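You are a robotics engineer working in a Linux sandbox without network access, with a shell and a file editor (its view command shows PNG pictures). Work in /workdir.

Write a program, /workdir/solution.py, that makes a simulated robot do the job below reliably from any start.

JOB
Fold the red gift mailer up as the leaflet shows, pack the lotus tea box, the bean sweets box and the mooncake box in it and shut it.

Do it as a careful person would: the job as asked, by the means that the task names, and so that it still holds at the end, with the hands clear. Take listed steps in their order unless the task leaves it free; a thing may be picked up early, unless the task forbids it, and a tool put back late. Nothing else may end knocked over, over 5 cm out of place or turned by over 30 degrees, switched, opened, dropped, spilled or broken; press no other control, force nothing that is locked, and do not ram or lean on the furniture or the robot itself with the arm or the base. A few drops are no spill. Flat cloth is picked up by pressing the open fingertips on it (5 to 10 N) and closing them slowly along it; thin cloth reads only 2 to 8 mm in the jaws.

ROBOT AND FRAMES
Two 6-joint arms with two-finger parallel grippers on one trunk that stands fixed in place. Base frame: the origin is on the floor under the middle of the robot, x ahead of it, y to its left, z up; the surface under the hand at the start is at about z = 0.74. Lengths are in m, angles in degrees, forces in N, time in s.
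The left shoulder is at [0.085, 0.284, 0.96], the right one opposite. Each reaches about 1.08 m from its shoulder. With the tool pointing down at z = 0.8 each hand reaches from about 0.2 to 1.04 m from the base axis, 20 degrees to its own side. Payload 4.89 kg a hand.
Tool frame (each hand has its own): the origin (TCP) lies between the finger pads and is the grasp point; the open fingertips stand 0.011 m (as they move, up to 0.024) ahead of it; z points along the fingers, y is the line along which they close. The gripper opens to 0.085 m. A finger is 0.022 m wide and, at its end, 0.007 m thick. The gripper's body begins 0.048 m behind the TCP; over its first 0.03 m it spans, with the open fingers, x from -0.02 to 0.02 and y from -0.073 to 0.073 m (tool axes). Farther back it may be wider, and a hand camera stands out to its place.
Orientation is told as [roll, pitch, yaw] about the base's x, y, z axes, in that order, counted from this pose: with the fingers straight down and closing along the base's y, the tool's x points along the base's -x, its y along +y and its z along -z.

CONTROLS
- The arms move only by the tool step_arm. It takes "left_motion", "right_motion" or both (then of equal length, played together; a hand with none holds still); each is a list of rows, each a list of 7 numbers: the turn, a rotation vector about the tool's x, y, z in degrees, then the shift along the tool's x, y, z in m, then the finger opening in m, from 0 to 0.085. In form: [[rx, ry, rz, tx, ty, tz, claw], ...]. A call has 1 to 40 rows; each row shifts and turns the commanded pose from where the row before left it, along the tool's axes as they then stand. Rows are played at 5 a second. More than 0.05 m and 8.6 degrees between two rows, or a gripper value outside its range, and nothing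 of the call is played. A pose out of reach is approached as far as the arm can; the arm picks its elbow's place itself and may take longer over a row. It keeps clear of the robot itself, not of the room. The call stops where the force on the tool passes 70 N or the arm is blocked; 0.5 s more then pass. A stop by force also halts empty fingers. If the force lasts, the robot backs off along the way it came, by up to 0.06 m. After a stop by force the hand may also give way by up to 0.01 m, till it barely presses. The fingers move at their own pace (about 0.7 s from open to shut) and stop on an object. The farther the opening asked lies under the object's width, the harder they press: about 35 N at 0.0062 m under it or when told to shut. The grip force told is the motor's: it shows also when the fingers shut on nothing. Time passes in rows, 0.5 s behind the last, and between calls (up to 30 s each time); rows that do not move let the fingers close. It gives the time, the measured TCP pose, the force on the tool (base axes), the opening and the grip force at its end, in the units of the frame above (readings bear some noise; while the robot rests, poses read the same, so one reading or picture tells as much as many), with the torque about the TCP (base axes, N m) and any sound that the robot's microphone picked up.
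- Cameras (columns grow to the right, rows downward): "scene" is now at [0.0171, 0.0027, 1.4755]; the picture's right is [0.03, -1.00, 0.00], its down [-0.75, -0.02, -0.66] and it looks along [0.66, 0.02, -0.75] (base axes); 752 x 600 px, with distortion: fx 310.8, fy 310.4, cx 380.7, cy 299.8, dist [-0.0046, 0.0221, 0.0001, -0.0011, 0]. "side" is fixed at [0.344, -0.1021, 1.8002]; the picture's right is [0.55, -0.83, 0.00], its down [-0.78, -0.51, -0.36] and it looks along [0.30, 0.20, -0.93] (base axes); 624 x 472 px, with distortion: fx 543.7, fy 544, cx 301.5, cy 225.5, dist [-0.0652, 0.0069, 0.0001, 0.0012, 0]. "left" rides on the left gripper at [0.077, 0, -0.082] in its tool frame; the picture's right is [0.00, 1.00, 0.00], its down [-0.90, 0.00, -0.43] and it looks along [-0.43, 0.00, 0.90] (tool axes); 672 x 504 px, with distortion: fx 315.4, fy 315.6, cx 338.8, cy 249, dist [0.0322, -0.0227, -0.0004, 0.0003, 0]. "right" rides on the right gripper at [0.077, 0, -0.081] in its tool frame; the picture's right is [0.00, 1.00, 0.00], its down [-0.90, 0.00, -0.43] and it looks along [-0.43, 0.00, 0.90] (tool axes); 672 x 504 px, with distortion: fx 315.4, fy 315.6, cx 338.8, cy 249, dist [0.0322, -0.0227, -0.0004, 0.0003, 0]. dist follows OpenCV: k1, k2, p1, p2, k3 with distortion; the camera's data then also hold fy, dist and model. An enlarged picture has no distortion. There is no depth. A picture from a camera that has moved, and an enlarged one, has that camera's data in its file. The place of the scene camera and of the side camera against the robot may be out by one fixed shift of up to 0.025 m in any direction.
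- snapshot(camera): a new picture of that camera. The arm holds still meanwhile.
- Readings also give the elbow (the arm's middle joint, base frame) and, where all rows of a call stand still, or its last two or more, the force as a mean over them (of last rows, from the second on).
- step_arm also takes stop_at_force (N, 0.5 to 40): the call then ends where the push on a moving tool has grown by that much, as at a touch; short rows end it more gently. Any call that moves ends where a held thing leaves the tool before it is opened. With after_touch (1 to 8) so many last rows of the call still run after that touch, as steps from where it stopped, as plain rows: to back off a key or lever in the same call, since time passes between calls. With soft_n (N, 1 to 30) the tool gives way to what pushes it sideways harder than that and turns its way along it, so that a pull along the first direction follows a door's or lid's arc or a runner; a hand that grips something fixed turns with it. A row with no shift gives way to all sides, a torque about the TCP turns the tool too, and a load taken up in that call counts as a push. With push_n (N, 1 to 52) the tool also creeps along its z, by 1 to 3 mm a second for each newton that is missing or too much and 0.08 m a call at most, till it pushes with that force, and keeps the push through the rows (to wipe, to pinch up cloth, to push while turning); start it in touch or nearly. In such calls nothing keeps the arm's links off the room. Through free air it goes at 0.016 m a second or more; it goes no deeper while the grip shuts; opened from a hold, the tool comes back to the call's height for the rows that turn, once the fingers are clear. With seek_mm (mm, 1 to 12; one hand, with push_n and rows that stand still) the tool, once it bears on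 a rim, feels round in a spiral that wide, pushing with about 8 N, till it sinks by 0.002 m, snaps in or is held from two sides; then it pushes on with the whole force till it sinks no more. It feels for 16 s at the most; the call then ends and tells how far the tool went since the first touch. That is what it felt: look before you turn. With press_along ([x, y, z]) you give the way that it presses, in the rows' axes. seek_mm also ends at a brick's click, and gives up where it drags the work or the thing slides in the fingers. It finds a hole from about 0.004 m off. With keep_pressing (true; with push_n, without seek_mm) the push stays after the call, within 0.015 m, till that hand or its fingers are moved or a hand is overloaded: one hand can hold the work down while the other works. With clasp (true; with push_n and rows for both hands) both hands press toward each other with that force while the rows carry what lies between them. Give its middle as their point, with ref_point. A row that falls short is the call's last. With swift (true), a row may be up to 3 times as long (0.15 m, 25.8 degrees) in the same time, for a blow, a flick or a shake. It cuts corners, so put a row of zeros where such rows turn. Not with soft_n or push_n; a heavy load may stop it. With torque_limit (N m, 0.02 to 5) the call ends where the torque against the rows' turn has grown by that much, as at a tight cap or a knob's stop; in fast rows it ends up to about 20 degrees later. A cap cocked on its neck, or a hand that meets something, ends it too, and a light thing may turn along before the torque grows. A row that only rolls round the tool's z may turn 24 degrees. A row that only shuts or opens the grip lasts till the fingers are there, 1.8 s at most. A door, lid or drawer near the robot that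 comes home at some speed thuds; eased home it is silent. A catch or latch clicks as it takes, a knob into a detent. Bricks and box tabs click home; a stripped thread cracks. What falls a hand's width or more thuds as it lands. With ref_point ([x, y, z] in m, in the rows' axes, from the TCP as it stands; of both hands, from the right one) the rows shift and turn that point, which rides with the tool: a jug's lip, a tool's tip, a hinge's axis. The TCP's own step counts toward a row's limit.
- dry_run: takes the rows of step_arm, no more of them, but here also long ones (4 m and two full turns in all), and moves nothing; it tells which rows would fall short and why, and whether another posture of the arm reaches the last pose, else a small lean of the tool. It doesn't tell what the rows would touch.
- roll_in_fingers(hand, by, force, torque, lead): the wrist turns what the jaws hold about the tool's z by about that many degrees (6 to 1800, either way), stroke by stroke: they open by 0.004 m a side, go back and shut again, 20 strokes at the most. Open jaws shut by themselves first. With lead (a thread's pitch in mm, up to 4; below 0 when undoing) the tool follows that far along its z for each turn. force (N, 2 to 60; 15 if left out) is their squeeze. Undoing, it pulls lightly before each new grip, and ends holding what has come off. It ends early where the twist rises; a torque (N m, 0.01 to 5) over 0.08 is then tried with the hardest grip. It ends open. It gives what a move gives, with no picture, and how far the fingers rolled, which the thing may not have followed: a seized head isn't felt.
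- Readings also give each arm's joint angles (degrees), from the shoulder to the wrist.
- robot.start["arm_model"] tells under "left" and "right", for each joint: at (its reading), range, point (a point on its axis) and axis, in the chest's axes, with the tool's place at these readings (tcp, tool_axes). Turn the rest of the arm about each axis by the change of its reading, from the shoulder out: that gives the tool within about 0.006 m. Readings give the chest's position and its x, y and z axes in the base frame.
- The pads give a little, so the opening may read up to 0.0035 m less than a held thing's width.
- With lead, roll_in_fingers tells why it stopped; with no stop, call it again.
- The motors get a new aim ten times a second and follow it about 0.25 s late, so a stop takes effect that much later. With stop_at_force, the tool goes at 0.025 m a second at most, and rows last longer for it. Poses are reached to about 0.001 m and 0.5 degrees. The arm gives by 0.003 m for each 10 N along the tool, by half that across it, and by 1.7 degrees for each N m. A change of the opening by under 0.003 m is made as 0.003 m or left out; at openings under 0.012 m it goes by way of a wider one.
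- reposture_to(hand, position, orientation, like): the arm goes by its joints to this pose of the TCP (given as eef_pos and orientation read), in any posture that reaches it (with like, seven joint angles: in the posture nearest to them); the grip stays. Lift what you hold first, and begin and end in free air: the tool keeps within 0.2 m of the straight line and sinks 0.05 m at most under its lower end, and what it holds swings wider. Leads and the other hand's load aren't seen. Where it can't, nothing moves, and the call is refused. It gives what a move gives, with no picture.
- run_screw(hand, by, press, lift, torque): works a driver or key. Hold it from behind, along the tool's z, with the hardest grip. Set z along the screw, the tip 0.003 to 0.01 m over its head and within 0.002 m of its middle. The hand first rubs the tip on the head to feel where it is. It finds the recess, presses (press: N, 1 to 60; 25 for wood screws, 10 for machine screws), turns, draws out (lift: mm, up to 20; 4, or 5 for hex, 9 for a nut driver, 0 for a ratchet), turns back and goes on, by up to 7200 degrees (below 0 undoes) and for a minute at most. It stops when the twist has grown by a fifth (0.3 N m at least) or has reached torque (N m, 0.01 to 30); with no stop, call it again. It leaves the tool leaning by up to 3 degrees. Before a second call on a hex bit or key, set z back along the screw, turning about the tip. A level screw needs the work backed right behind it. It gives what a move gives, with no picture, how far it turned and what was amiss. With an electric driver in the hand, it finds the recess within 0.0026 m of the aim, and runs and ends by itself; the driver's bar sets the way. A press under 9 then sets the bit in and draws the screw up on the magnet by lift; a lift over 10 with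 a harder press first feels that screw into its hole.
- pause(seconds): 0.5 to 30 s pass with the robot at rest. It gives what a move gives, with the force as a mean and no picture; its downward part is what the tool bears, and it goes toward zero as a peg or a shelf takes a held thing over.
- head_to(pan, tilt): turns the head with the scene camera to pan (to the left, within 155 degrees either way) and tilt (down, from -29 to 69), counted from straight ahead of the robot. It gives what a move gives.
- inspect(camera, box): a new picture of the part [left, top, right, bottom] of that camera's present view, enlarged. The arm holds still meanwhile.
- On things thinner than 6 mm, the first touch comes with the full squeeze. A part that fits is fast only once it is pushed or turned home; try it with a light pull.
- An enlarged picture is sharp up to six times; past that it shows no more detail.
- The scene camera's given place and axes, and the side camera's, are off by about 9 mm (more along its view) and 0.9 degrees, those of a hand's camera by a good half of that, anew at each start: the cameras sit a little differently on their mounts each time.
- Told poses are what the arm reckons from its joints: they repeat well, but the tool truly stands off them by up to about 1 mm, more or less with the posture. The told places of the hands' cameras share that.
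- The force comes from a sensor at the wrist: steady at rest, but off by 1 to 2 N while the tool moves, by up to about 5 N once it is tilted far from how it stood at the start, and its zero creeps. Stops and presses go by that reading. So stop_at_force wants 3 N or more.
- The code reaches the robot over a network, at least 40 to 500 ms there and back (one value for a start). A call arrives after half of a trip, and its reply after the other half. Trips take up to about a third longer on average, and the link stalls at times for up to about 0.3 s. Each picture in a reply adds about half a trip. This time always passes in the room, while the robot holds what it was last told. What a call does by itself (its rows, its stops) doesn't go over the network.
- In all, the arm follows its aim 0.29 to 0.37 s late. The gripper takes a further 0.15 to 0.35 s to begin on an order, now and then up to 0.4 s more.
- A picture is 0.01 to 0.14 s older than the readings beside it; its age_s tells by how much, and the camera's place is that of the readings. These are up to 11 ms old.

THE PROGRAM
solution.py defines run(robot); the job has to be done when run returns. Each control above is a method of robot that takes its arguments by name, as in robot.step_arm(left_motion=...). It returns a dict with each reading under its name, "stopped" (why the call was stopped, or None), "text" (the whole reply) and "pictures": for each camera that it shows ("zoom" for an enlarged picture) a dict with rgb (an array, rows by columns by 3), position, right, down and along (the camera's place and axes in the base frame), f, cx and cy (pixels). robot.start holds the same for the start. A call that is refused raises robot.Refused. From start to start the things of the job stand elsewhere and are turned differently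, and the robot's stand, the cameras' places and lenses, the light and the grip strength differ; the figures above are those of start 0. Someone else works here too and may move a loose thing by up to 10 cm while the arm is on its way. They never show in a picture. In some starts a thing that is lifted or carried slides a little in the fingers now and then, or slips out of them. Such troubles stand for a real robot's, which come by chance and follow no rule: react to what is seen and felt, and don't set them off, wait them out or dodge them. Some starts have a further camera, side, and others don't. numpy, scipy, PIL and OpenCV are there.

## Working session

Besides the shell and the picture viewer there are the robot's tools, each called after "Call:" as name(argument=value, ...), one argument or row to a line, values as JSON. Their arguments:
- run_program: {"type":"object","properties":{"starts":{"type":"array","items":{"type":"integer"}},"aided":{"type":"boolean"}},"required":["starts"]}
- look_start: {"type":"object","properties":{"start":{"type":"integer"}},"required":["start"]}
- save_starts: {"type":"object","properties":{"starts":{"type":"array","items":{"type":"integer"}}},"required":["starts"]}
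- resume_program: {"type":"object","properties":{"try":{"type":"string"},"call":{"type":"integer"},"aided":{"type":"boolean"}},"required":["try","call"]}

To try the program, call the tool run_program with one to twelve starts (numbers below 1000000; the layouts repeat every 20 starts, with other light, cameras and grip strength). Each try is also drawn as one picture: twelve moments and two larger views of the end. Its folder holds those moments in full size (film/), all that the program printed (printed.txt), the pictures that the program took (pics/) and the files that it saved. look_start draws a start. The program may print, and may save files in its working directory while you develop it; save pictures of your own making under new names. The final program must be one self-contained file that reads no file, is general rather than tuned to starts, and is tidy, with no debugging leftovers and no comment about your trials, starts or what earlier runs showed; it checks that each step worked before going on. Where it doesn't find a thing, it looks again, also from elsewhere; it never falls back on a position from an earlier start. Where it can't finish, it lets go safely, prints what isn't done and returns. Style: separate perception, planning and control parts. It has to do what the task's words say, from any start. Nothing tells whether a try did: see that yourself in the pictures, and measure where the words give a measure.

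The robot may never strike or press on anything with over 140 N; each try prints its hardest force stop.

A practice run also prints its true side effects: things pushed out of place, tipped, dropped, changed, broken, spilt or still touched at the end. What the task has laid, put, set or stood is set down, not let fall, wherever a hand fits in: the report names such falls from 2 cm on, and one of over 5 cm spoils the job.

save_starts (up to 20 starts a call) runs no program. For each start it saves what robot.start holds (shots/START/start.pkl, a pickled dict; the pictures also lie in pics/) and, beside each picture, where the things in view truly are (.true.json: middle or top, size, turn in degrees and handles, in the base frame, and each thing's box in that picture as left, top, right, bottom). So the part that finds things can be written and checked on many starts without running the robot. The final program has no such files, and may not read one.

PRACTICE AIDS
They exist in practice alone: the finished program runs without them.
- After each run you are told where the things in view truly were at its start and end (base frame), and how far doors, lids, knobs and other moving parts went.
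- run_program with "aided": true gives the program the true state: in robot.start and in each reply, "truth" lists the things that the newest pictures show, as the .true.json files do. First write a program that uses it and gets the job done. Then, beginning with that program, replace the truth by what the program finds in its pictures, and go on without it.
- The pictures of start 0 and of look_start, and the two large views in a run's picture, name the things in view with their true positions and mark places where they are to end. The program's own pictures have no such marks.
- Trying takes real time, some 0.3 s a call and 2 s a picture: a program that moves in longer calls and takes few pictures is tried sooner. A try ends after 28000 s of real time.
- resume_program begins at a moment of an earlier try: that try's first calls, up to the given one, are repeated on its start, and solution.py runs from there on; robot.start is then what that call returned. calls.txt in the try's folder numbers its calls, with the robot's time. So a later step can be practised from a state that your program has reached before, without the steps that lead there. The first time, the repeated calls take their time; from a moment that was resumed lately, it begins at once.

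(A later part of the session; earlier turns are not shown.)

```bash
cd /workdir; cat src/a_head.py src/e_control.py src/b_model.py
```

```text
"""Fold the red gift mailer, pack three boxes in it and shut it.

Lengths are in mm and angles in degrees.  The mailer's own frame has its origin
on the table under the middle of its floor, y toward the lid and z up.
"""
from functools import cached_property, partial

import cv2
import numpy as np
from scipy.spatial.transform import Rotation

LEFT, RIGHT = -1, 1
HAND_NAME = {LEFT: "left", RIGHT: "right"}


class Trouble(Exception):
    """A step did not work out."""


def sin(a):
    return np.sin(np.radians(a))


def cos(a):
    return np.cos(np.radians(a))


def wrap(a, period=360):
    return (a + period / 2) % period - period / 2


def turn(axis, angle):
    return cv2.Rodrigues(np.radians(np.multiply(axis, float(angle))))[0]


def turn_z(angle):
    return np.array([[cos(angle), -sin(angle), 0], [sin(angle), cos(angle), 0], [0, 0, 1]])


def steps(first, last, most):
    """Values from first to last, both included, at most `most` apart."""
    return np.linspace(first, last, max(1, int(np.ceil(abs(last - first) / most))) + 1)


def blend(x, *knots):
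    """The piecewise linear function through the knots (x, value), at x."""
    xs = [k[0] for k in knots]
    values = np.array([k[1] for k in knots], float)
    if values.ndim == 1:
        return np.interp(x, xs, values)
    return np.array([np.interp(x, xs, column) for column in values.T])


# ---------------------------------------------------------------- hand poses
#
# A pose is [x, y, z, camera, lean x, lean y, gap]: the point midway between the
# fingertips, the azimuth of the hand's camera side, the angles by which the hand's
# body leans toward x and toward y, and the opening.

TOOL_DOWN = np.diag([-1.0, 1.0, -1.0])
FINGER_HALF_WIDTH, FINGER_THICKNESS = 11.0, 7.0


def tool_axes(pose):
    return turn((-pose[5], pose[4], 0), 1) @ turn_z(pose[3] + 180) @ TOOL_DOWN


def tip_ahead(gap):
    """How far the fingertips stand ahead of the TCP."""
    return np.sqrt(57.5 ** 2 - (gap / 2 - 5.7) ** 2) - 33


def tcp_of(pose):
    return pose[:3] - tool_axes(pose)[:, 2] * tip_ahead(pose[6])


def pose_at(point, camera, lean=(0, 0), gap=0):
    return np.array([*point, camera, *lean, gap], float)


def pose_pushing(point, way, camera, lean=(0, 0), gap=0):
    """The pose whose fingertips, pushing along `way`, just touch a plane through `point`."""
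    pose = pose_at(point, camera, lean, gap)
    x, y, _ = np.abs(np.dot(way, tool_axes(pose)))
    pose[:3] -= np.multiply(way, FINGER_HALF_WIDTH * x + (gap / 2 + FINGER_THICKNESS) * y)
    return pose


def pose_with_finger(point, which, camera, lean=(0, 0), gap=0, outer=False):
    """The pose that puts the pad's end (or the back) of the finger on the side `which` at `point`."""
    pose = pose_at(point, camera, lean, gap)
    across = tool_axes(pose)[:, 1]
    pose[:3] -= across * np.sign(across @ which) * (gap / 2 + outer * FINGER_THICKNESS)
    return pose


def pose_touching(point, way, which, camera, lean=(0, 0), gap=0):
    """Like pose_pushing, for the one finger on the side `which`."""
    pose = pose_at(point, camera, lean, gap)
    axes = tool_axes(pose)
    x, y, _ = np.abs(np.dot(way, axes))
    pose[:3] -= np.multiply(way, FINGER_HALF_WIDTH * x + FINGER_THICKNESS / 2 * y)
    pose[:3] -= axes[:, 1] * np.sign(axes[:, 1] @ which) * (gap + FINGER_THICKNESS) / 2
    return pose


def shifted(pose, x=0, y=0, z=0):
    return pose + [x, y, z, 0, 0, 0, 0]


def swung(pose, pivot, axis, angle):
    """The pose, turned as a whole about the level axis through `pivot`."""
    swing = turn(axis, angle)
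    return pose_from(pivot + swing @ (pose[:3] - pivot), swing @ tool_axes(pose), pose[6])


def pose_from(point, axes, gap):
    body = -axes[:, 2]
    lean = body[:2] / max(np.hypot(*body[:2]), 1e-9) * np.degrees(np.arccos(min(body[2], 1)))
    camera = turn((-lean[1], lean[0], 0), -1) @ axes[:, 0]
    return pose_at(point, np.degrees(np.arctan2(camera[1], camera[0])), lean, gap)


def with_gap(pose, gap):
    return np.array([*pose[:6], gap])


def opened(pose, gap):
    """The pose after the fingers alone have moved, whose tips draw back as they open."""
    return with_gap(shifted(pose, *tool_axes(pose)[:, 2] * (tip_ahead(gap) - tip_ahead(pose[6]))), gap)


class Frame:
    """A frame standing on the table; mirrored, it lets one plan serve both sides."""

    def __init__(self, origin, yaw, side=RIGHT):
        self.origin, self.yaw, self.side = np.array(origin, float), yaw, side
        self.axes = turn_z(yaw) * [side, 1, 1]

    def seen_from(self, side):
        return Frame(self.origin, self.yaw, side)

    def point(self, local):
        return self.origin + np.asarray(local) @ self.axes.T

    def local(self, point):
        return (np.asarray(point) - self.origin) @ self.axes

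    def __call__(self, pose):
        """A pose, or a list of them, in the base frame."""
        if isinstance(pose, list):
            return [self(p) for p in pose]
        camera = self.yaw + (pose[3] if self.side == RIGHT else 180 - pose[3])
        return pose_at(self.point(pose[:3]), camera, self.axes[:2, :2] @ pose[4:6], pose[6])


# ------------------------------------------------------------------- control

CAMERA_AZIMUTH_FROM = {LEFT: -30, RIGHT: -330}   # each wrist turns through 360 degrees from here


class Arms:
    """Plays paths of poses on the two arms and keeps their latest readings."""

    def __init__(self, robot):
        self.robot = robot
        self.reading = robot.start
        self.clicks = 0          # heard during the step in hand
        self.aim = {hand: self.pose(hand) for hand in HAND_NAME}

    def read(self, hand, what):
        return np.array(self.reading[f"{HAND_NAME[hand]}_{what}"], float)

    def force(self, hand):
        return self.read(hand, "wrist_force")

    def pose(self, hand):
        axes = Rotation.from_euler("xyz", self.read(hand, "orientation"), degrees=True).as_matrix() @ TOOL_DOWN
        gap = float(np.clip(self.read(hand, "width") * 1000, 0, 85))
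        tip = self.read(hand, "eef_pos") * 1000 + axes[:, 2] * tip_ahead(gap)
        return self.unwound(hand, pose_from(tip, axes, gap))

    @staticmethod
    def unwound(hand, pose):
        pose = np.array(pose, float)
        pose[3] = (pose[3] - CAMERA_AZIMUTH_FROM[hand]) % 360 + CAMERA_AZIMUTH_FROM[hand]
        return pose

    def adopt_measured(self, hand):
        self.aim[hand] = opened(self.pose(hand), self.aim[hand][6])

    def trim(self):
        """With both hands in free air, take up the small offset between their aims and their places."""
        for hand in HAND_NAME:
            tcp = self.read(hand, "eef_pos") * 1000
            self.aim[hand][:3] += 0.7 * (tcp - tcp_of(self.aim[hand]))
            if np.abs(self.pose(hand)[3:6] - self.aim[hand][3:6]).max() > 0.7:
                self.adopt_measured(hand)

    def press(self, contacts, force):
        """Press the fingertips, now just above the poses {hand: pose}, on what lies there."""
        free = {hand: self.force(hand)[2] for hand in contacts}
        depth = {hand: force / 2.6 for hand in contacts}
        for _ in range(3):
            self.go({hand: shifted(pose, z=-depth[hand]) for hand, pose in contacts.items()}, step=5)
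            missing = {hand: force - (self.force(hand)[2] - free[hand]) for hand in contacts}
            if all(abs(value) < 0.2 * force + 0.5 for value in missing.values()):
                return
            depth = {hand: depth[hand] + np.clip(missing[hand] / 2.8, -4, 4) for hand in contacts}
        if max(missing.values()) > 0.5 * force:
            raise Trouble("a hand does not bear on the mailer")

    def grip(self, hand, gap):
        """Move the fingers alone."""
        self.go({hand: [opened(self.aim[hand], gap)] * 3})

    def holds(self, hand, width):
        return abs(self.pose(hand)[6] - width) < 2.2 and self.read(hand, "grip_force") > 1.5

    def move(self, paths, step=45, carrying=False, **options):
        """Move the hands together along {hand: poses}, `step` mm a row at most.

        Card that leaves the fingers ends a call too, which matters only when `carrying`.
        Returns why the move was cut short, or None.
        """
        rows = self.sampled(paths, step)
        retries = 0 if carrying else 3
        while len(next(iter(rows.values()))):
            motions = {HAND_NAME[h] + "_motion": self.encoded(h, poses[:40]) for h, poses in rows.items()}
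            self.reading = self.robot.step_arm(**motions, **options)
            self.clicks += self.reading["text"].count("click")
            why = self.reading["stopped"] or ("out of reach" if "out of reach" in self.reading["text"] else None)
            if why:
                for hand in rows:
                    self.adopt_measured(hand)
                if "held thing left" not in why or not retries:
                    return why
                retries -= 1
                done = max(np.linalg.norm(p[:40, :3] - self.aim[h][:3], axis=1).argmin() for h, p in rows.items())
                rows = self.sampled({h: list(p[min(done + 1, len(p) - 1):]) for h, p in rows.items()}, step)
                continue
            for hand, poses in rows.items():
                self.aim[hand] = poses[:40][-1]
            rows = {hand: poses[40:] for hand, poses in rows.items()}
        return None

    def go(self, paths, step=45, **options):
        """Like move, for a move that must not be cut short."""
        why = self.move(paths, step, **options)
        if why:
            raise Trouble(f"a move was cut short: {why}")

    def sampled(self, paths, step):
        paths = {h: [self.unwound(h, p) for p in (path if isinstance(path, list) else [path])]
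                 for h, path in paths.items()}
        count = max(map(len, paths.values()))
        paths = {h: [self.aim[h]] + path + path[-1:] * (count - len(path)) for h, path in paths.items()}
        rows = {hand: [] for hand in paths}
        for i in range(count):
            n = 1
            for path in paths.values():
                change = path[i + 1] - path[i]
                swing = np.hypot(change[3], np.hypot(*change[4:6])) + 0.3 * min(abs(change[3]), np.hypot(*change[4:6]))
                shift = max(np.linalg.norm(change[:3]), np.linalg.norm(tcp_of(path[i + 1]) - tcp_of(path[i])))
                n = max(n, int(np.ceil(shift / step)), int(np.ceil(swing / 7.5)), int(np.ceil(abs(change[6]) / 22)))
            lagging = any(abs(path[i + 1][6] - path[i][6]) > 25 for path in paths.values())    # the fingers do
            for hand, path in paths.items():
                rows[hand] += list(np.linspace(path[i], path[i + 1], n + 1)[1:]) + [path[i + 1]] * (3 * lagging)
        return {hand: np.array(poses) for hand, poses in rows.items()}

    def encoded(self, hand, poses):
        rows, before = [], self.aim[hand]
        for pose in poses:
            axes = tool_axes(before)
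            swing = Rotation.from_matrix(axes.T @ tool_axes(pose)).as_rotvec(degrees=True)
            shift = (tcp_of(pose) - tcp_of(before)) @ axes / 1000
            rows.append([float(v) for v in (*swing, *shift, np.clip(pose[6] / 1000, 0, 0.085))])
            before = pose
        return rows

    def wait(self, seconds):
        self.reading = self.robot.pause(seconds=seconds)


# --------------------------------------------------------- the mailer's model

CARD = 2.9
HALF_DEPTH, HALF_WIDTH, HEIGHT = 56.6, 93.3, 62.9


class Panel:
    """A convex piece of the flat blank, hinged to its parent about `axis` through `pivot`."""

    def __init__(self, parent, pivot, axis, outline):
        self.parent, self.pivot, self.axis = parent, np.array([*pivot, 0.0]), np.array([*axis, 0.0])
        self.outline = np.array([(x, y, 0) for x, y in outline], float)
        runs = np.roll(self.outline, -1, 0) - self.outline
        normals = np.cross(runs, (0, 0, 1)) / np.linalg.norm(runs, axis=1)[:, None]
        self.normals = normals * np.sign(normals[0] @ (self.outline[0] - self.outline.mean(0)))
        self.reaches = (self.normals * self.outline).sum(1)
        marks = [(corner + run * u, normal) for corner, run, normal in zip(self.outline, runs, self.normals)
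                 for n in [int(np.linalg.norm(run) / 4)] for u in (np.arange(n) + 1) / (n + 1)]
        marks = [(p, normal) for p, normal in marks if abs(p[0]) > 14 or p[1] > -110]    # not at the thumb notch
        self.rim, self.rim_normals = map(np.array, zip(*marks))


def blank_panels():
    def both(half):
        return half + [(-x, y) for x, y in reversed(half)]

    panels = {
        "floor": Panel(None, (0, 0), (1, 0), both([(93.3, -56.6), (93.3, 56.6)])),
        "front wall": Panel("floor", (0, -56.6), (-1, 0), both([(91.4, -56.6), (91.4, -119.5)])),
        "back wall": Panel("floor", (0, 56.6), (1, 0), both([(91.4, 56.6), (91.4, 119.7)])),
        "lid": Panel("back wall", (0, 119.7), (1, 0), both([(83.3, 119.7), (83.3, 229.4)])),
        "tuck flap": Panel("lid", (0, 229.4), (1, 0), both(
            [(78, 229.4), (78, 264), (76.3, 272.7), (71.6, 279.9), (64.4, 284.6), (56, 286.3)])),
    }
    ear = [(90, 59.9), (139, 59.9), (143, 63), (143, 101.5), (117, 116), (90, 118)]
    wing = [(82, 123), (92, 124.5), (103, 130), (114, 139), (125, 152), (136.5, 169), (136.5, 204), (82, 223)]
    for side, name in HAND_NAME.items():
        for part, parent, outline in (
                ("front ear", "front wall", [(x, -y) for x, y in ear]),
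                ("back ear", "back wall", ear),
                ("lid wing", "lid", wing),
                ("outer wall", "floor", [(93.3, -58), (156.2, -58), (156.2, 58), (93.3, 58)]),
                ("wall top", f"{name} outer wall", [(156.2, -54.3), (163.1, -54), (163.1, 54), (156.2, 54.3)]),
                ("inner wall", f"{name} wall top", [(163.1, -54), (224.6, -51), (224.6, 51), (163.1, 54)])):
            outline = [(side * x, y) for x, y in outline]
            panels[f"{name} {part}"] = Panel(parent, outline[0], (0, -side), outline)
    return panels


PANELS = blank_panels()
SLOTS = np.array([(sx * 87.2, sy * y, 0) for sx in (-1, 1) for sy in (-1, 1) for y in steps(22, 38, 4)])


def placed_panels(state):
    """Axes and offset of each panel, which take the flat blank's points to the base frame.

    The state holds x, y, z (of the table) and yaw, and the angle of each panel's crease.
    """
    placed = {"floor": (turn_z(state["yaw"]), np.array([state["x"], state["y"], state["z"] + CARD / 2]))}
    for name, panel in PANELS.items():
        if panel.parent:
            axes, offset = placed[panel.parent]
            fold = turn(panel.axis, state[name])
            placed[name] = axes @ fold, offset + axes @ (panel.pivot - fold @ panel.pivot)
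    return placed


def covers(state, points, margin):
    """Which of the points lie within about `margin` of the flat blank."""
    flat = Frame((state["x"], state["y"], 0), state["yaw"]).local(points)
    return np.any([(flat @ panel.normals.T <= panel.reaches + margin).all(-1) for panel in PANELS.values()], 0)


LOTUS, BEAN, MOONCAKE = "lotus tea box", "bean sweets box", "mooncake box"
BOX_SIZE = {LOTUS: (45, 80, 20), BEAN: (40, 75, 18), MOONCAKE: (52, 52, 22)}
CUBE = np.array([(x, y, z) for x in (-0.5, 0.5) for y in (-0.5, 0.5) for z in (0, 1)])


class Box(Frame):
    """A box as it stands: its frame lies under its middle, and `size` goes along that frame's axes."""

    def __init__(self, x, y, z, yaw, size):
        super().__init__((x, y, z), yaw)
        self.size = size
        self.symmetry = 90 if size[0] == size[1] else 180

    def corners(self):
        return self.point(CUBE * self.size)

    def lies_flat(self):
        return self.size[2] == min(self.size)

    def agrees_with(self, other):
        return (self.size == other.size and np.linalg.norm(self.origin - other.origin) < 3
                and abs(wrap(self.yaw - other.yaw, self.symmetry)) < 5)
```

```bash
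cd /workdir; cat src/c_vision.py
```

```text
# ---------------------------------------------------------------- perception

TABLE_TINT = (-0.23, -0.27)    # logarithms of its red and its blue over its green


class Picture:
    """A camera picture.  `mount` corrects the camera's told place: a turn and a shift in its own axes."""

    def __init__(self, camera, data, mount):
        self.camera, self.mount = camera, mount
        self.told_position = np.array(data["position"], float) * 1000
        u, _, v = np.linalg.svd(np.array([data["right"], data["down"], data["along"]], float))
        self.told_axes = u @ v
        self.focal = np.array([data["f"], data.get("fy", data["f"])], float)
        self.centre = np.array([data["cx"], data["cy"]], float)
        self.distortion = np.array(data.get("dist", np.zeros(5)), float)
        self.rgb = cv2.GaussianBlur(np.asarray(data["rgb"], np.float32), (0, 0), 0.6)
        red, green, _ = np.moveaxis(self.rgb, 2, 0)
        self.excess = red - green
        self.redness = self.excess / (red + green + 20)
        evidence = np.where(self.redness > 0.2, 1, -0.7 * (green > 60)).astype(np.float32)   # a dark hand hides things
        self.evidence = cv2.resize(evidence, None, fx=0.5, fy=0.5, interpolation=cv2.INTER_AREA)

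    def masks(self, dimmest, glow=0.0):
        """Masks of the table's green, the card's red, the hands' dark grey and each box's own colour.

        `glow` allows for the red light that the card casts.
        """
        logs = np.log(self.rgb + dimmest / 6)
        tint = logs[..., ::2] - logs[..., 1:2] - TABLE_TINT
        table = (np.abs(tint).max(2) < 0.16) & (self.rgb[..., 1] > 60)
        brightness = 130
        if table.sum() > 2000:
            tint, brightness = tint - np.median(tint[table], 0), np.median(self.rgb[table, 1])
        red, blue = np.moveaxis(tint, 2, 0)
        lit = self.rgb.max(2) > dimmest
        grey = (np.abs(red - 0.2) < 0.16) & (np.abs(blue - 0.2) < 0.26) & (self.rgb[..., 1] < 0.65 * brightness)
        return {"table": lit & (np.abs(tint).max(2) < 0.14), "card": (self.redness > 0.2) & (blue > -0.35),
                "dark": ~lit | grey,
                LOTUS: (self.rgb[..., 1] > 0.8 * dimmest) & (red < 0.02) & (blue < -0.18),
                BEAN: lit & (red < 0.12 + glow) & (blue > 0.43 - glow),
                MOONCAKE: lit & (np.abs(red - 0.48) < 0.22) & (blue < -0.35)}

    @cached_property
    def colours(self):
        return self.masks(dimmest=45)

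    def colours_within(self, *solids):
        """The masks for a shady part of the picture, where all the solids (given by their corners) show."""
        window = np.ones(self.redness.shape, bool)
        for corners in solids:
            outline = cv2.convexHull(self.project(corners).astype(np.int32))
            window &= cv2.fillConvexPoly(np.zeros(window.shape, np.uint8), outline, 1) > 0
        colours = {key: mask & window for key, mask in self.masks(dimmest=18, glow=0.11).items() if key != "table"}
        return {**colours, "dark": ~window | (self.rgb.max(2) < 14)}

    def place(self):
        return self.told_position + self.mount[3:] @ self.told_axes, turn(self.mount[:3], 1) @ self.told_axes

    def project(self, points):
        position, axes = self.place()
        q = (np.asarray(points) - position) @ axes.T
        x, y = np.moveaxis(np.clip(q[..., :2] / np.maximum(q[..., 2:], 1), -1.6, 1.6), -1, 0)
        k1, k2, p1, p2, k3 = self.distortion
        r = np.minimum(x * x + y * y, 2.5)
        radial = 1 + r * (k1 + r * (k2 + r * k3))
        bent = np.stack([x * radial + 2 * p1 * x * y + p2 * (r + 2 * x * x),
                         y * radial + 2 * p2 * x * y + p1 * (r + 2 * y * y)], -1)
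        return self.centre + self.focal * bent

    def rays(self, pixels):
        flat = ((np.asarray(pixels, float) - self.centre) / self.focal).reshape(-1, 1, 2)
        flat = cv2.undistortPoints(flat, np.eye(3), self.distortion).reshape(-1, 2)
        return np.c_[flat, np.ones(len(flat))] @ self.place()[1]

    def on_level(self, pixels, z):
        """Where the pixels' rays meet the level plane at the height z."""
        position, rays = self.place()[0], self.rays(pixels)
        return position + rays * ((z - position[2]) / np.minimum(rays[:, 2], -1e-3))[:, None]

    def shows(self, pixels, margin=4):
        return np.all((pixels > margin) & (pixels < np.array(self.excess.shape[::-1]) - 1 - margin), -1)

    @staticmethod
    def sample(image, pixels):
        pixels = pixels.astype(np.float32)
        return cv2.remap(image, pixels[..., 0], pixels[..., 1], cv2.INTER_LINEAR, borderMode=cv2.BORDER_REPLICATE)

    def profiles(self, image, pixels, normals, offsets):
        return self.sample(image, pixels[:, None] + normals[:, None] * offsets[None, :, None])


def peaks(strength, offsets):
    """The offset, finer than the grid, and the height of each row's highest peak."""
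    rows, i = np.arange(len(strength)), strength[:, 1:-1].argmax(1) + 1
    before, top, after = strength[rows, i - 1], strength[rows, i], strength[rows, i + 1]
    nudge = np.clip(0.5 * (before - after) / np.minimum(before - 2 * top + after, -1e-6), -0.5, 0.5)
    return offsets[i] + nudge * (offsets[1] - offsets[0]), top


def gauss_newton_step(values, spreads, prior, residuals, scale):
    """Improve `values` (a list of (container, key)) on robustly weighted residuals and a Gaussian prior."""
    now = residuals()
    jacobian = np.zeros((len(now), len(values)))
    for i, (holder, key) in enumerate(values):
        holder[key] += 0.05
        jacobian[:, i] = (residuals() - now) / 0.05
        holder[key] -= 0.05
    drift = np.array([holder[key] for holder, key in values]) - prior
    step = np.zeros(len(values))
    for _ in range(4):
        weights = 1 / (1 + ((now + jacobian @ step) / scale) ** 2) ** 2 / 4
        step = -np.linalg.solve(jacobian.T @ (jacobian * weights[:, None]) + np.diag(spreads ** -2.0),
                                jacobian.T @ (now * weights) + drift / spreads ** 2)
    for (holder, key), change in zip(values, step):
        holder[key] += change


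def card_depths(placed, origin, rays):
    """For each panel and ray, the multiple of the ray at which it meets the panel, or infinity."""
    depths = np.full((len(PANELS), len(rays)), np.inf)
    for row, (name, panel) in zip(depths, PANELS.items()):
        axes, offset = placed[name]
        start, ways = (origin - offset) @ axes, rays @ axes
        depth = -start[2] / np.where(np.abs(ways[:, 2]) < 1e-9, 1e-9, ways[:, 2])
        inside = ((start + ways * depth[:, None]) @ panel.normals.T <= panel.reaches + 0.7).all(1) & (depth > 0)
        row[inside] = depth[inside]
    return depths


class Marks:
    """The points of the mailer that should show in a picture, on its outline or on a pale line."""

    def __init__(self, picture, state):
        self.picture = picture
        placed, eye = placed_panels(state), picture.place()[0]
        groups = [(name, panel.rim, panel.rim_normals, False) for name, panel in PANELS.items()]
        groups.append(("floor", SLOTS, np.tile([1.0, 0, 0], (len(SLOTS), 1)), True))
        panel, flat, spot, across, line, usable = map(np.concatenate, zip(*(
            self.candidates(placed, eye, state["z"], *group) for group in groups)))
        pixels = picture.project(spot)
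        usable &= picture.shows(pixels)
        panel, flat, spot, across, line, pixels = (a[usable] for a in (panel, flat, spot, across, line, pixels))
        normals = picture.project(spot + across) - pixels
        normals /= np.maximum(np.linalg.norm(normals, axis=1), 1e-9)[:, None]
        pixel_size = (np.linalg.norm(spot - eye, axis=1) / picture.focal[0])[:, None]
        depths = card_depths(placed, eye, spot - eye)
        depths[panel, np.arange(len(panel))] = np.inf
        hidden = depths.min(0) < 0.985
        backed, fronted = (np.isfinite(card_depths(placed, eye, spot + across * pixel_size * k - eye)).any(0)
                           for k in (4, -2.5))
        keep = ~hidden & fronted & (line | ~backed)
        self.panel, self.flat, self.normals, self.line = panel[keep], flat[keep], normals[keep], (line & backed)[keep]
        self.across = across[keep]

    @staticmethod
    def candidates(placed, eye, table, name, rim, rim_normals, slot):
        axes, offset = placed[name]
        view = (eye - offset) @ axes - rim
        view /= np.linalg.norm(view, axis=1)[:, None]
        facing, cut_facing = view[:, 2], (view * rim_normals).sum(1)
        pale = np.abs(rim_normals[:, 1]) > 0.5     # cuts across the flutes are cream, cuts along them red
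        line = slot | pale & (cut_facing > 0.45) & ((rim @ axes[2] + offset[2]) > table + 12)
        depth = np.where(line, 0, np.where((cut_facing > 0) & ~pale, -1, 1) * np.sign(facing) * CARD / 2)
        flat = rim + depth[:, None] * [0, 0, 1]
        across = np.cross(np.cross(rim_normals, (0, 0, 1)), view)
        across *= np.sign((across * rim_normals).sum(1))[:, None]
        across /= np.maximum(np.linalg.norm(across, axis=1), 1e-9)[:, None]
        usable = line | (np.abs(facing) > 0.15)
        index = np.full(len(rim), list(PANELS).index(name))
        return index, flat, flat @ axes.T + offset, across @ axes.T, line, usable

    def pixels(self, placed):
        axes, offsets = map(np.array, zip(*placed.values()))
        return self.picture.project(np.einsum("nij,nj->ni", axes[self.panel], self.flat) + offsets[self.panel])

    def seek(self, placed, reach):
        """Look along each mark's normal for its edge or line."""
        pixels, picture = self.pixels(placed), self.picture
        self.found, self.targets = np.zeros(len(pixels), bool), pixels
        if not len(pixels):
            return
        offsets = steps(-reach, reach, 0.5)

        def at(image, shift):
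            return picture.profiles(image, pixels, self.normals, offsets + shift)

        inner, outer = at(picture.redness, -2.5), at(picture.redness, 2.5)
        fall = (at(picture.excess, -0.75) - at(picture.excess, 0.75)) / 25
        edge = np.minimum(fall, 1 + fall / 10) * (inner > 0.17) * (outer < 0.15) * (inner - outer > 0.13)
        inner, outer = at(picture.redness, -3.5), at(picture.redness, 3.5)
        dip = (np.minimum(inner, outer) - (at(picture.redness, -0.7) + at(picture.redness, 0.7)) / 2) / 0.15
        line = np.minimum(dip, 1 + dip / 10) * (np.minimum(inner, outer) > 0.2)
        strength = np.where(self.line[:, None], line, edge) * (1 - 0.03 * (offsets / reach) ** 2)
        offset, height = peaks(strength, offsets)
        self.found = (height > 0.35) & (np.abs(offset) < reach - 0.6)
        self.targets = pixels + self.normals * offset[:, None]

    def misfit(self, placed):
        return ((self.pixels(placed) - self.targets) * self.normals).sum(1)[self.found]


def fit_mailer(pictures, state, spreads, mounts=(), reaches=(12, 8, 5, 3, 3, 3)):
    """Refine the state's entries named in `spreads`, and the given mounts, on the pictures' edges.

    Returns the share of the marks that show where they should.
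    """
    values = [(state, key) for key in spreads] + [(mount, i) for mount in mounts for i in range(6)]
    sigmas = np.array(list(spreads.values()) + [0.6, 0.6, 0.6, 5, 5, 5] * len(mounts), float)
    prior = np.array([state[key] for key in spreads] + [0] * 6 * len(mounts), float)

    def residuals():
        placed = placed_panels(state)
        return np.concatenate([m.misfit(placed) for m in marks])

    for reach in reaches:
        marks = [Marks(picture, state) for picture in pictures]
        for m in marks:
            m.seek(placed_panels(state), reach)
        gauss_newton_step(values, sigmas, prior, residuals, max(1.2, reach / 2.5))
    return np.sum(np.abs(residuals()) < 1.5) / max(sum(len(m.panel) for m in marks), 100)


def find_table_edge(pictures, z):
    """The table's near edge as a frame: x along the edge to the right, y onto the table."""
    xs, ys = steps(150, 800, 1), steps(-450, 450, 10)
    grid = np.stack([*np.meshgrid(xs, ys), np.full((len(ys), len(xs)), z)], -1)
    points = []
    for picture in pictures:
        pixels = picture.project(grid)
        seen = cv2.erode(picture.shows(pixels).astype(np.uint8), np.ones((1, 25), np.uint8)) > 0
        redness = picture.sample(picture.redness, pixels)
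        mean = cv2.blur(redness, (9, 1))
        before, after = np.roll(mean, 7, 1), np.roll(mean, -7, 1)
        lit = cv2.erode(picture.sample(picture.rgb[..., 1].copy(), pixels), np.ones((1, 25), np.uint8)) > 45
        fall = (np.roll(redness, 1, 1) - np.roll(redness, -1, 1)) * (
            seen & lit & (before - after > 0.07) & (after < -0.05) & (np.abs(before - 0.05) < 0.1))
        x, height = peaks(fall, xs)
        points += [(a, b) for a, b, h in zip(x, ys, height) if h > 0.012]
    points = np.array(points).reshape(-1, 2)
    lines = [(x - slope * y, slope) for x, y in points[::3] for slope in steps(-0.06, 0.06, 0.01)]
    near = max((np.abs(points[:, 0] - x - slope * points[:, 1]) < 3 for x, slope in lines), key=np.sum, default=[])
    if np.sum(near) < 12:
        return None
    slope, x = np.polyfit(points[near, 1], points[near, 0], 1)
    return Frame((x, 0, z), -90 - np.degrees(slope))


def overlap(pictures, state):
    """How well the mailer's silhouette covers what is red and spares what is not."""
    placed = placed_panels(state)
    outlines = [panel.outline @ placed[name][0].T + placed[name][1] for name, panel in PANELS.items()]
    ends = np.cumsum([len(outline) for outline in outlines])[:-1]
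    total = 0.0
    for picture in pictures:
        mask = np.zeros(picture.evidence.shape, np.uint8)
        for polygon in np.split(((picture.project(np.vstack(outlines)) - 0.5) * 4).astype(np.int32), ends):
            cv2.fillConvexPoly(mask, polygon, 1, cv2.LINE_8, 3)
        total += cv2.mean(picture.evidence, mask)[0] * cv2.countNonZero(mask)
    return total


def climb(rate, state, strides, halvings=2):
    """The best rating that is reached by steps from the state, and the state that has it."""
    best = rate(state)
    for scale in 0.5 ** np.arange(halvings + 1):
        improved = True
        while improved:
            improved = False
            for key, stride in strides.items():
                for change in (stride * scale, -stride * scale):
                    trial = {**state, key: state[key] + change}
                    score = rate(trial)
                    if score > best:
                        best, state, improved = score, trial, True
                        break
    return best, state


def search_mailer(pictures, state):
    """The mailer's place, sought at every turn round the largest patch of red."""
    patches = []
    for picture in pictures:
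        red = cv2.morphologyEx((picture.redness > 0.2).astype(np.uint8), cv2.MORPH_OPEN, np.ones((5, 5), np.uint8))
        _, _, stats, middles = cv2.connectedComponentsWithStats(red)
        patches += [(area, picture.on_level([middle], state["z"])[0])
                    for area, middle in zip(stats[1:, cv2.CC_STAT_AREA], middles[1:])]
    if not patches:
        raise Trouble("the mailer is not in sight")
    middle = max(patches, key=lambda patch: patch[0])[1]
    rate, trials = partial(overlap, pictures), []
    for yaw in range(-180, 180, 20):
        x, y, _ = middle - turn_z(yaw) @ (0, 45, 0)
        trials.append(climb(rate, {**state, "x": x, "y": y, "yaw": yaw}, {"x": 24, "y": 24, "yaw": 8}, 1))
    return climb(rate, max(trials, key=lambda trial: trial[0])[1], {"x": 6, "y": 6, "yaw": 2}, 1)[1]


def box_cover(picture, image, state):
    """The sum of the image over a box's silhouette, and the silhouette's area."""
    outline = cv2.convexHull(picture.project(Box(**state).corners()).astype(np.float32))[:, 0]
    low = np.clip(outline.min(0).astype(int) - 1, 0, np.array(image.shape[::-1]) - 2)
    part = image[low[1]:max(int(outline[:, 1].max()), low[1]) + 2, low[0]:max(int(outline[:, 0].max()), low[0]) + 2]
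    mask = np.zeros(part.shape, np.uint8)
    cv2.fillConvexPoly(mask, np.round((outline - low) * 8).astype(np.int32), 255, cv2.LINE_AA, 3)
    return float(np.sum(part * mask)) / 255, max(cv2.contourArea(outline), 1)


def fit_box(picture, colours, name, z):
    """The named box as the picture shows it, standing at the height z, and how well it shows; or None."""
    own = cv2.morphologyEx(colours[name].astype(np.uint8), cv2.MORPH_OPEN, np.ones((2, 2), np.uint8))
    other = np.any([colours[key] for key in colours if key not in (name, "dark")], 0)
    face = cv2.morphologyEx((~other & ~colours["dark"]).astype(np.uint8), cv2.MORPH_CLOSE, np.ones((5, 5), np.uint8))
    if name == MOONCAKE:     # it has no white face, unlike its neighbours
        other |= face > 0
        face &= cv2.morphologyEx(cv2.dilate(own, None), cv2.MORPH_CLOSE, np.ones((15, 15), np.uint8))
    evidence = np.where(face, 0.8 + 0.4 * own, -1.0 * other).astype(np.float32)
    _, _, stats, middles = cv2.connectedComponentsWithStats(own)
    width, length, height = BOX_SIZE[name]

    def rate(state):
        return box_cover(picture, evidence, state)[0]

    found = []
    for i in np.argsort(-stats[1:, cv2.CC_STAT_AREA])[:3] + 1:
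        x, y, _ = spot = picture.on_level([middles[i]], z + height)[0]
        pixel_size = np.linalg.norm(spot - picture.place()[0]) / picture.focal[0]
        if pixel_size > 2.2 or stats[i, cv2.CC_STAT_AREA] * pixel_size ** 2 < 90:
            continue
        fits = []
        for size, weight in (((width, length, height), 1), ((height, length, width), 0.88),
                             ((height, width, length), 0.85)):
            trials = [climb(rate, {"x": x, "y": y, "z": z, "yaw": yaw, "size": size}, {"x": 10, "y": 10, "yaw": 12}, 1)
                      for yaw in range(0, 180, 45)]
            score, state = climb(rate, max(trials, key=lambda trial: trial[0])[1], {"x": 2, "y": 2, "yaw": 3}, 3)
            fits.append((score * weight, state))
        state = max(fits, key=lambda fit: fit[0])[1]
        score, area = box_cover(picture, evidence, state)
        with_margin = box_cover(picture, evidence, {**state, "size": np.add(state["size"], (20, 20, 0))})[0]
        coloured = box_cover(picture, own.astype(np.float32), state)[0]
        if score > 0.55 * area and with_margin < 0.85 * score and coloured > 0.05 * area:
            found.append((Box(**state), score / area))
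    return max(found, key=lambda fit: fit[1], default=None)


def bare(picture, spot, radius):
    """Whether the picture shows nothing but the table round the spot."""
    disc = [(r * cos(a), r * sin(a), 0) for r in steps(0, radius, 15) for a in range(0, 360, 15)]
    pixels, table = picture.project(spot + disc), picture.colours["table"].astype(np.float32)
    return picture.shows(pixels).all() and picture.sample(table, pixels[None]).mean() > 0.97


class Sight:
    """Takes pictures and keeps what they tell about the table, the mailer and the boxes."""

    def __init__(self, robot):
        self.robot = robot
        self.mounts = {camera: np.zeros(6) for camera in ("left", "right", "scene")}
        self.state = {"x": 0.0, "y": 0.0, "z": 740.0, "yaw": 0.0, **{name: 0.0 for name in PANELS if name != "floor"}}
        self.fixed = set()       # creases that are locked in place
        self.table = None
        self.boxes = {}

    def picture(self, camera):
        return Picture(camera, self.robot.snapshot(camera=camera)["pictures"][camera], self.mounts[camera])

    def hand_pictures(self):
        return [self.picture(camera) for camera in HAND_NAME.values()]

    def mailer(self):
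        return Frame([self.state[key] for key in "xyz"], self.state["yaw"])

    def angle(self, panel):
        return self.state[panel]

    def expect_at(self, place):
        self.state.update(x=place.origin[0], y=place.origin[1], yaw=place.yaw)

    def lock(self, angles):
        self.state.update(angles)
        self.fixed.update(angles)

    def glance(self):
        """Find the blank and the table's edge roughly, with the head's camera."""
        scene = [self.picture("scene")]
        self.state = search_mailer(scene, self.state)
        self.table = find_table_edge(scene, self.state["z"])
        return self.table is not None

    def calibrate(self, pictures):
        """Fit the hand cameras' mounts together with the flat blank's place, then find the table's edge."""
        self.state = climb(partial(overlap, pictures), self.state, {"x": 12, "y": 12, "yaw": 3})[1]
        support = fit_mailer(pictures, self.state, {"x": 20, "y": 20, "yaw": 5, "z": 0.25},
                             [self.mounts[camera] for camera in HAND_NAME.values()], (14, 12, 8, 5, 3, 3, 3))
        table = find_table_edge([p for p in pictures if self.table.local(p.place()[0])[1] > 30], self.state["z"])
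        self.table = table or self.table
        return support > 0.6 and table is not None

    def look(self, expected):
        """Follow the mailer with both hand cameras; `expected` holds the angles of newly folded creases."""
        pictures = self.hand_pictures()
        rate = partial(overlap, pictures)
        loose = [name for name in PANELS if name not in self.fixed and (self.state.get(name) or name in expected)]
        state = {**self.state, **expected}
        for _ in range(2):
            state = climb(rate, state, {"x": 12, "y": 12, "yaw": 4})[1]
            for name, angle in expected.items():
                best = max(({**state, name: other} for other in steps(0, 100, 10)), key=rate)
                if rate(best) > rate(state) + 60:
                    state = best
            state = climb(rate, state, {"x": 3, "y": 3, "yaw": 1, **dict.fromkeys(expected, 6)}, 1)[1]
            if fit_mailer(pictures, state, {"x": 5, "y": 5, "yaw": 2, **dict.fromkeys(loose, 6)}) > 0.45:
                self.state = state
                return True
            state = search_mailer(pictures, state)
        return False

    def inside(self, box):
        x, y, _ = np.abs(self.mailer().local(box.origin))
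        return x < HALF_WIDTH - 15 and y < HALF_DEPTH - 8 and self.angle("front wall") > 45

    def find_box(self, name, pictures):
        """The named box on the table as the pictures show it best, or None."""
        fits = [fit_box(picture, picture.colours, name, self.state["z"]) for picture in pictures]
        fits = [fit for fit in fits if fit and self.table.local(fit[0].origin)[1] > 0]
        self.boxes[name] = max(fits, key=lambda fit: fit[1])[0] if fits else None
        return self.boxes[name]

    def packed_box(self, name, picture):
        """The named box as it lies in the mailer, or None."""
        room, opening = (self.mailer().point(CUBE * size + (0, 0, z)) for size, z in
                         (((166, 108, 30), CARD), ((166, 104, 0), HEIGHT + CARD)))
        fit = fit_box(picture, picture.colours_within(room, opening), name, self.state["z"] + CARD)
        self.boxes[name] = fit[0] if fit and self.inside(fit[0]) else None
        return self.boxes[name]
```

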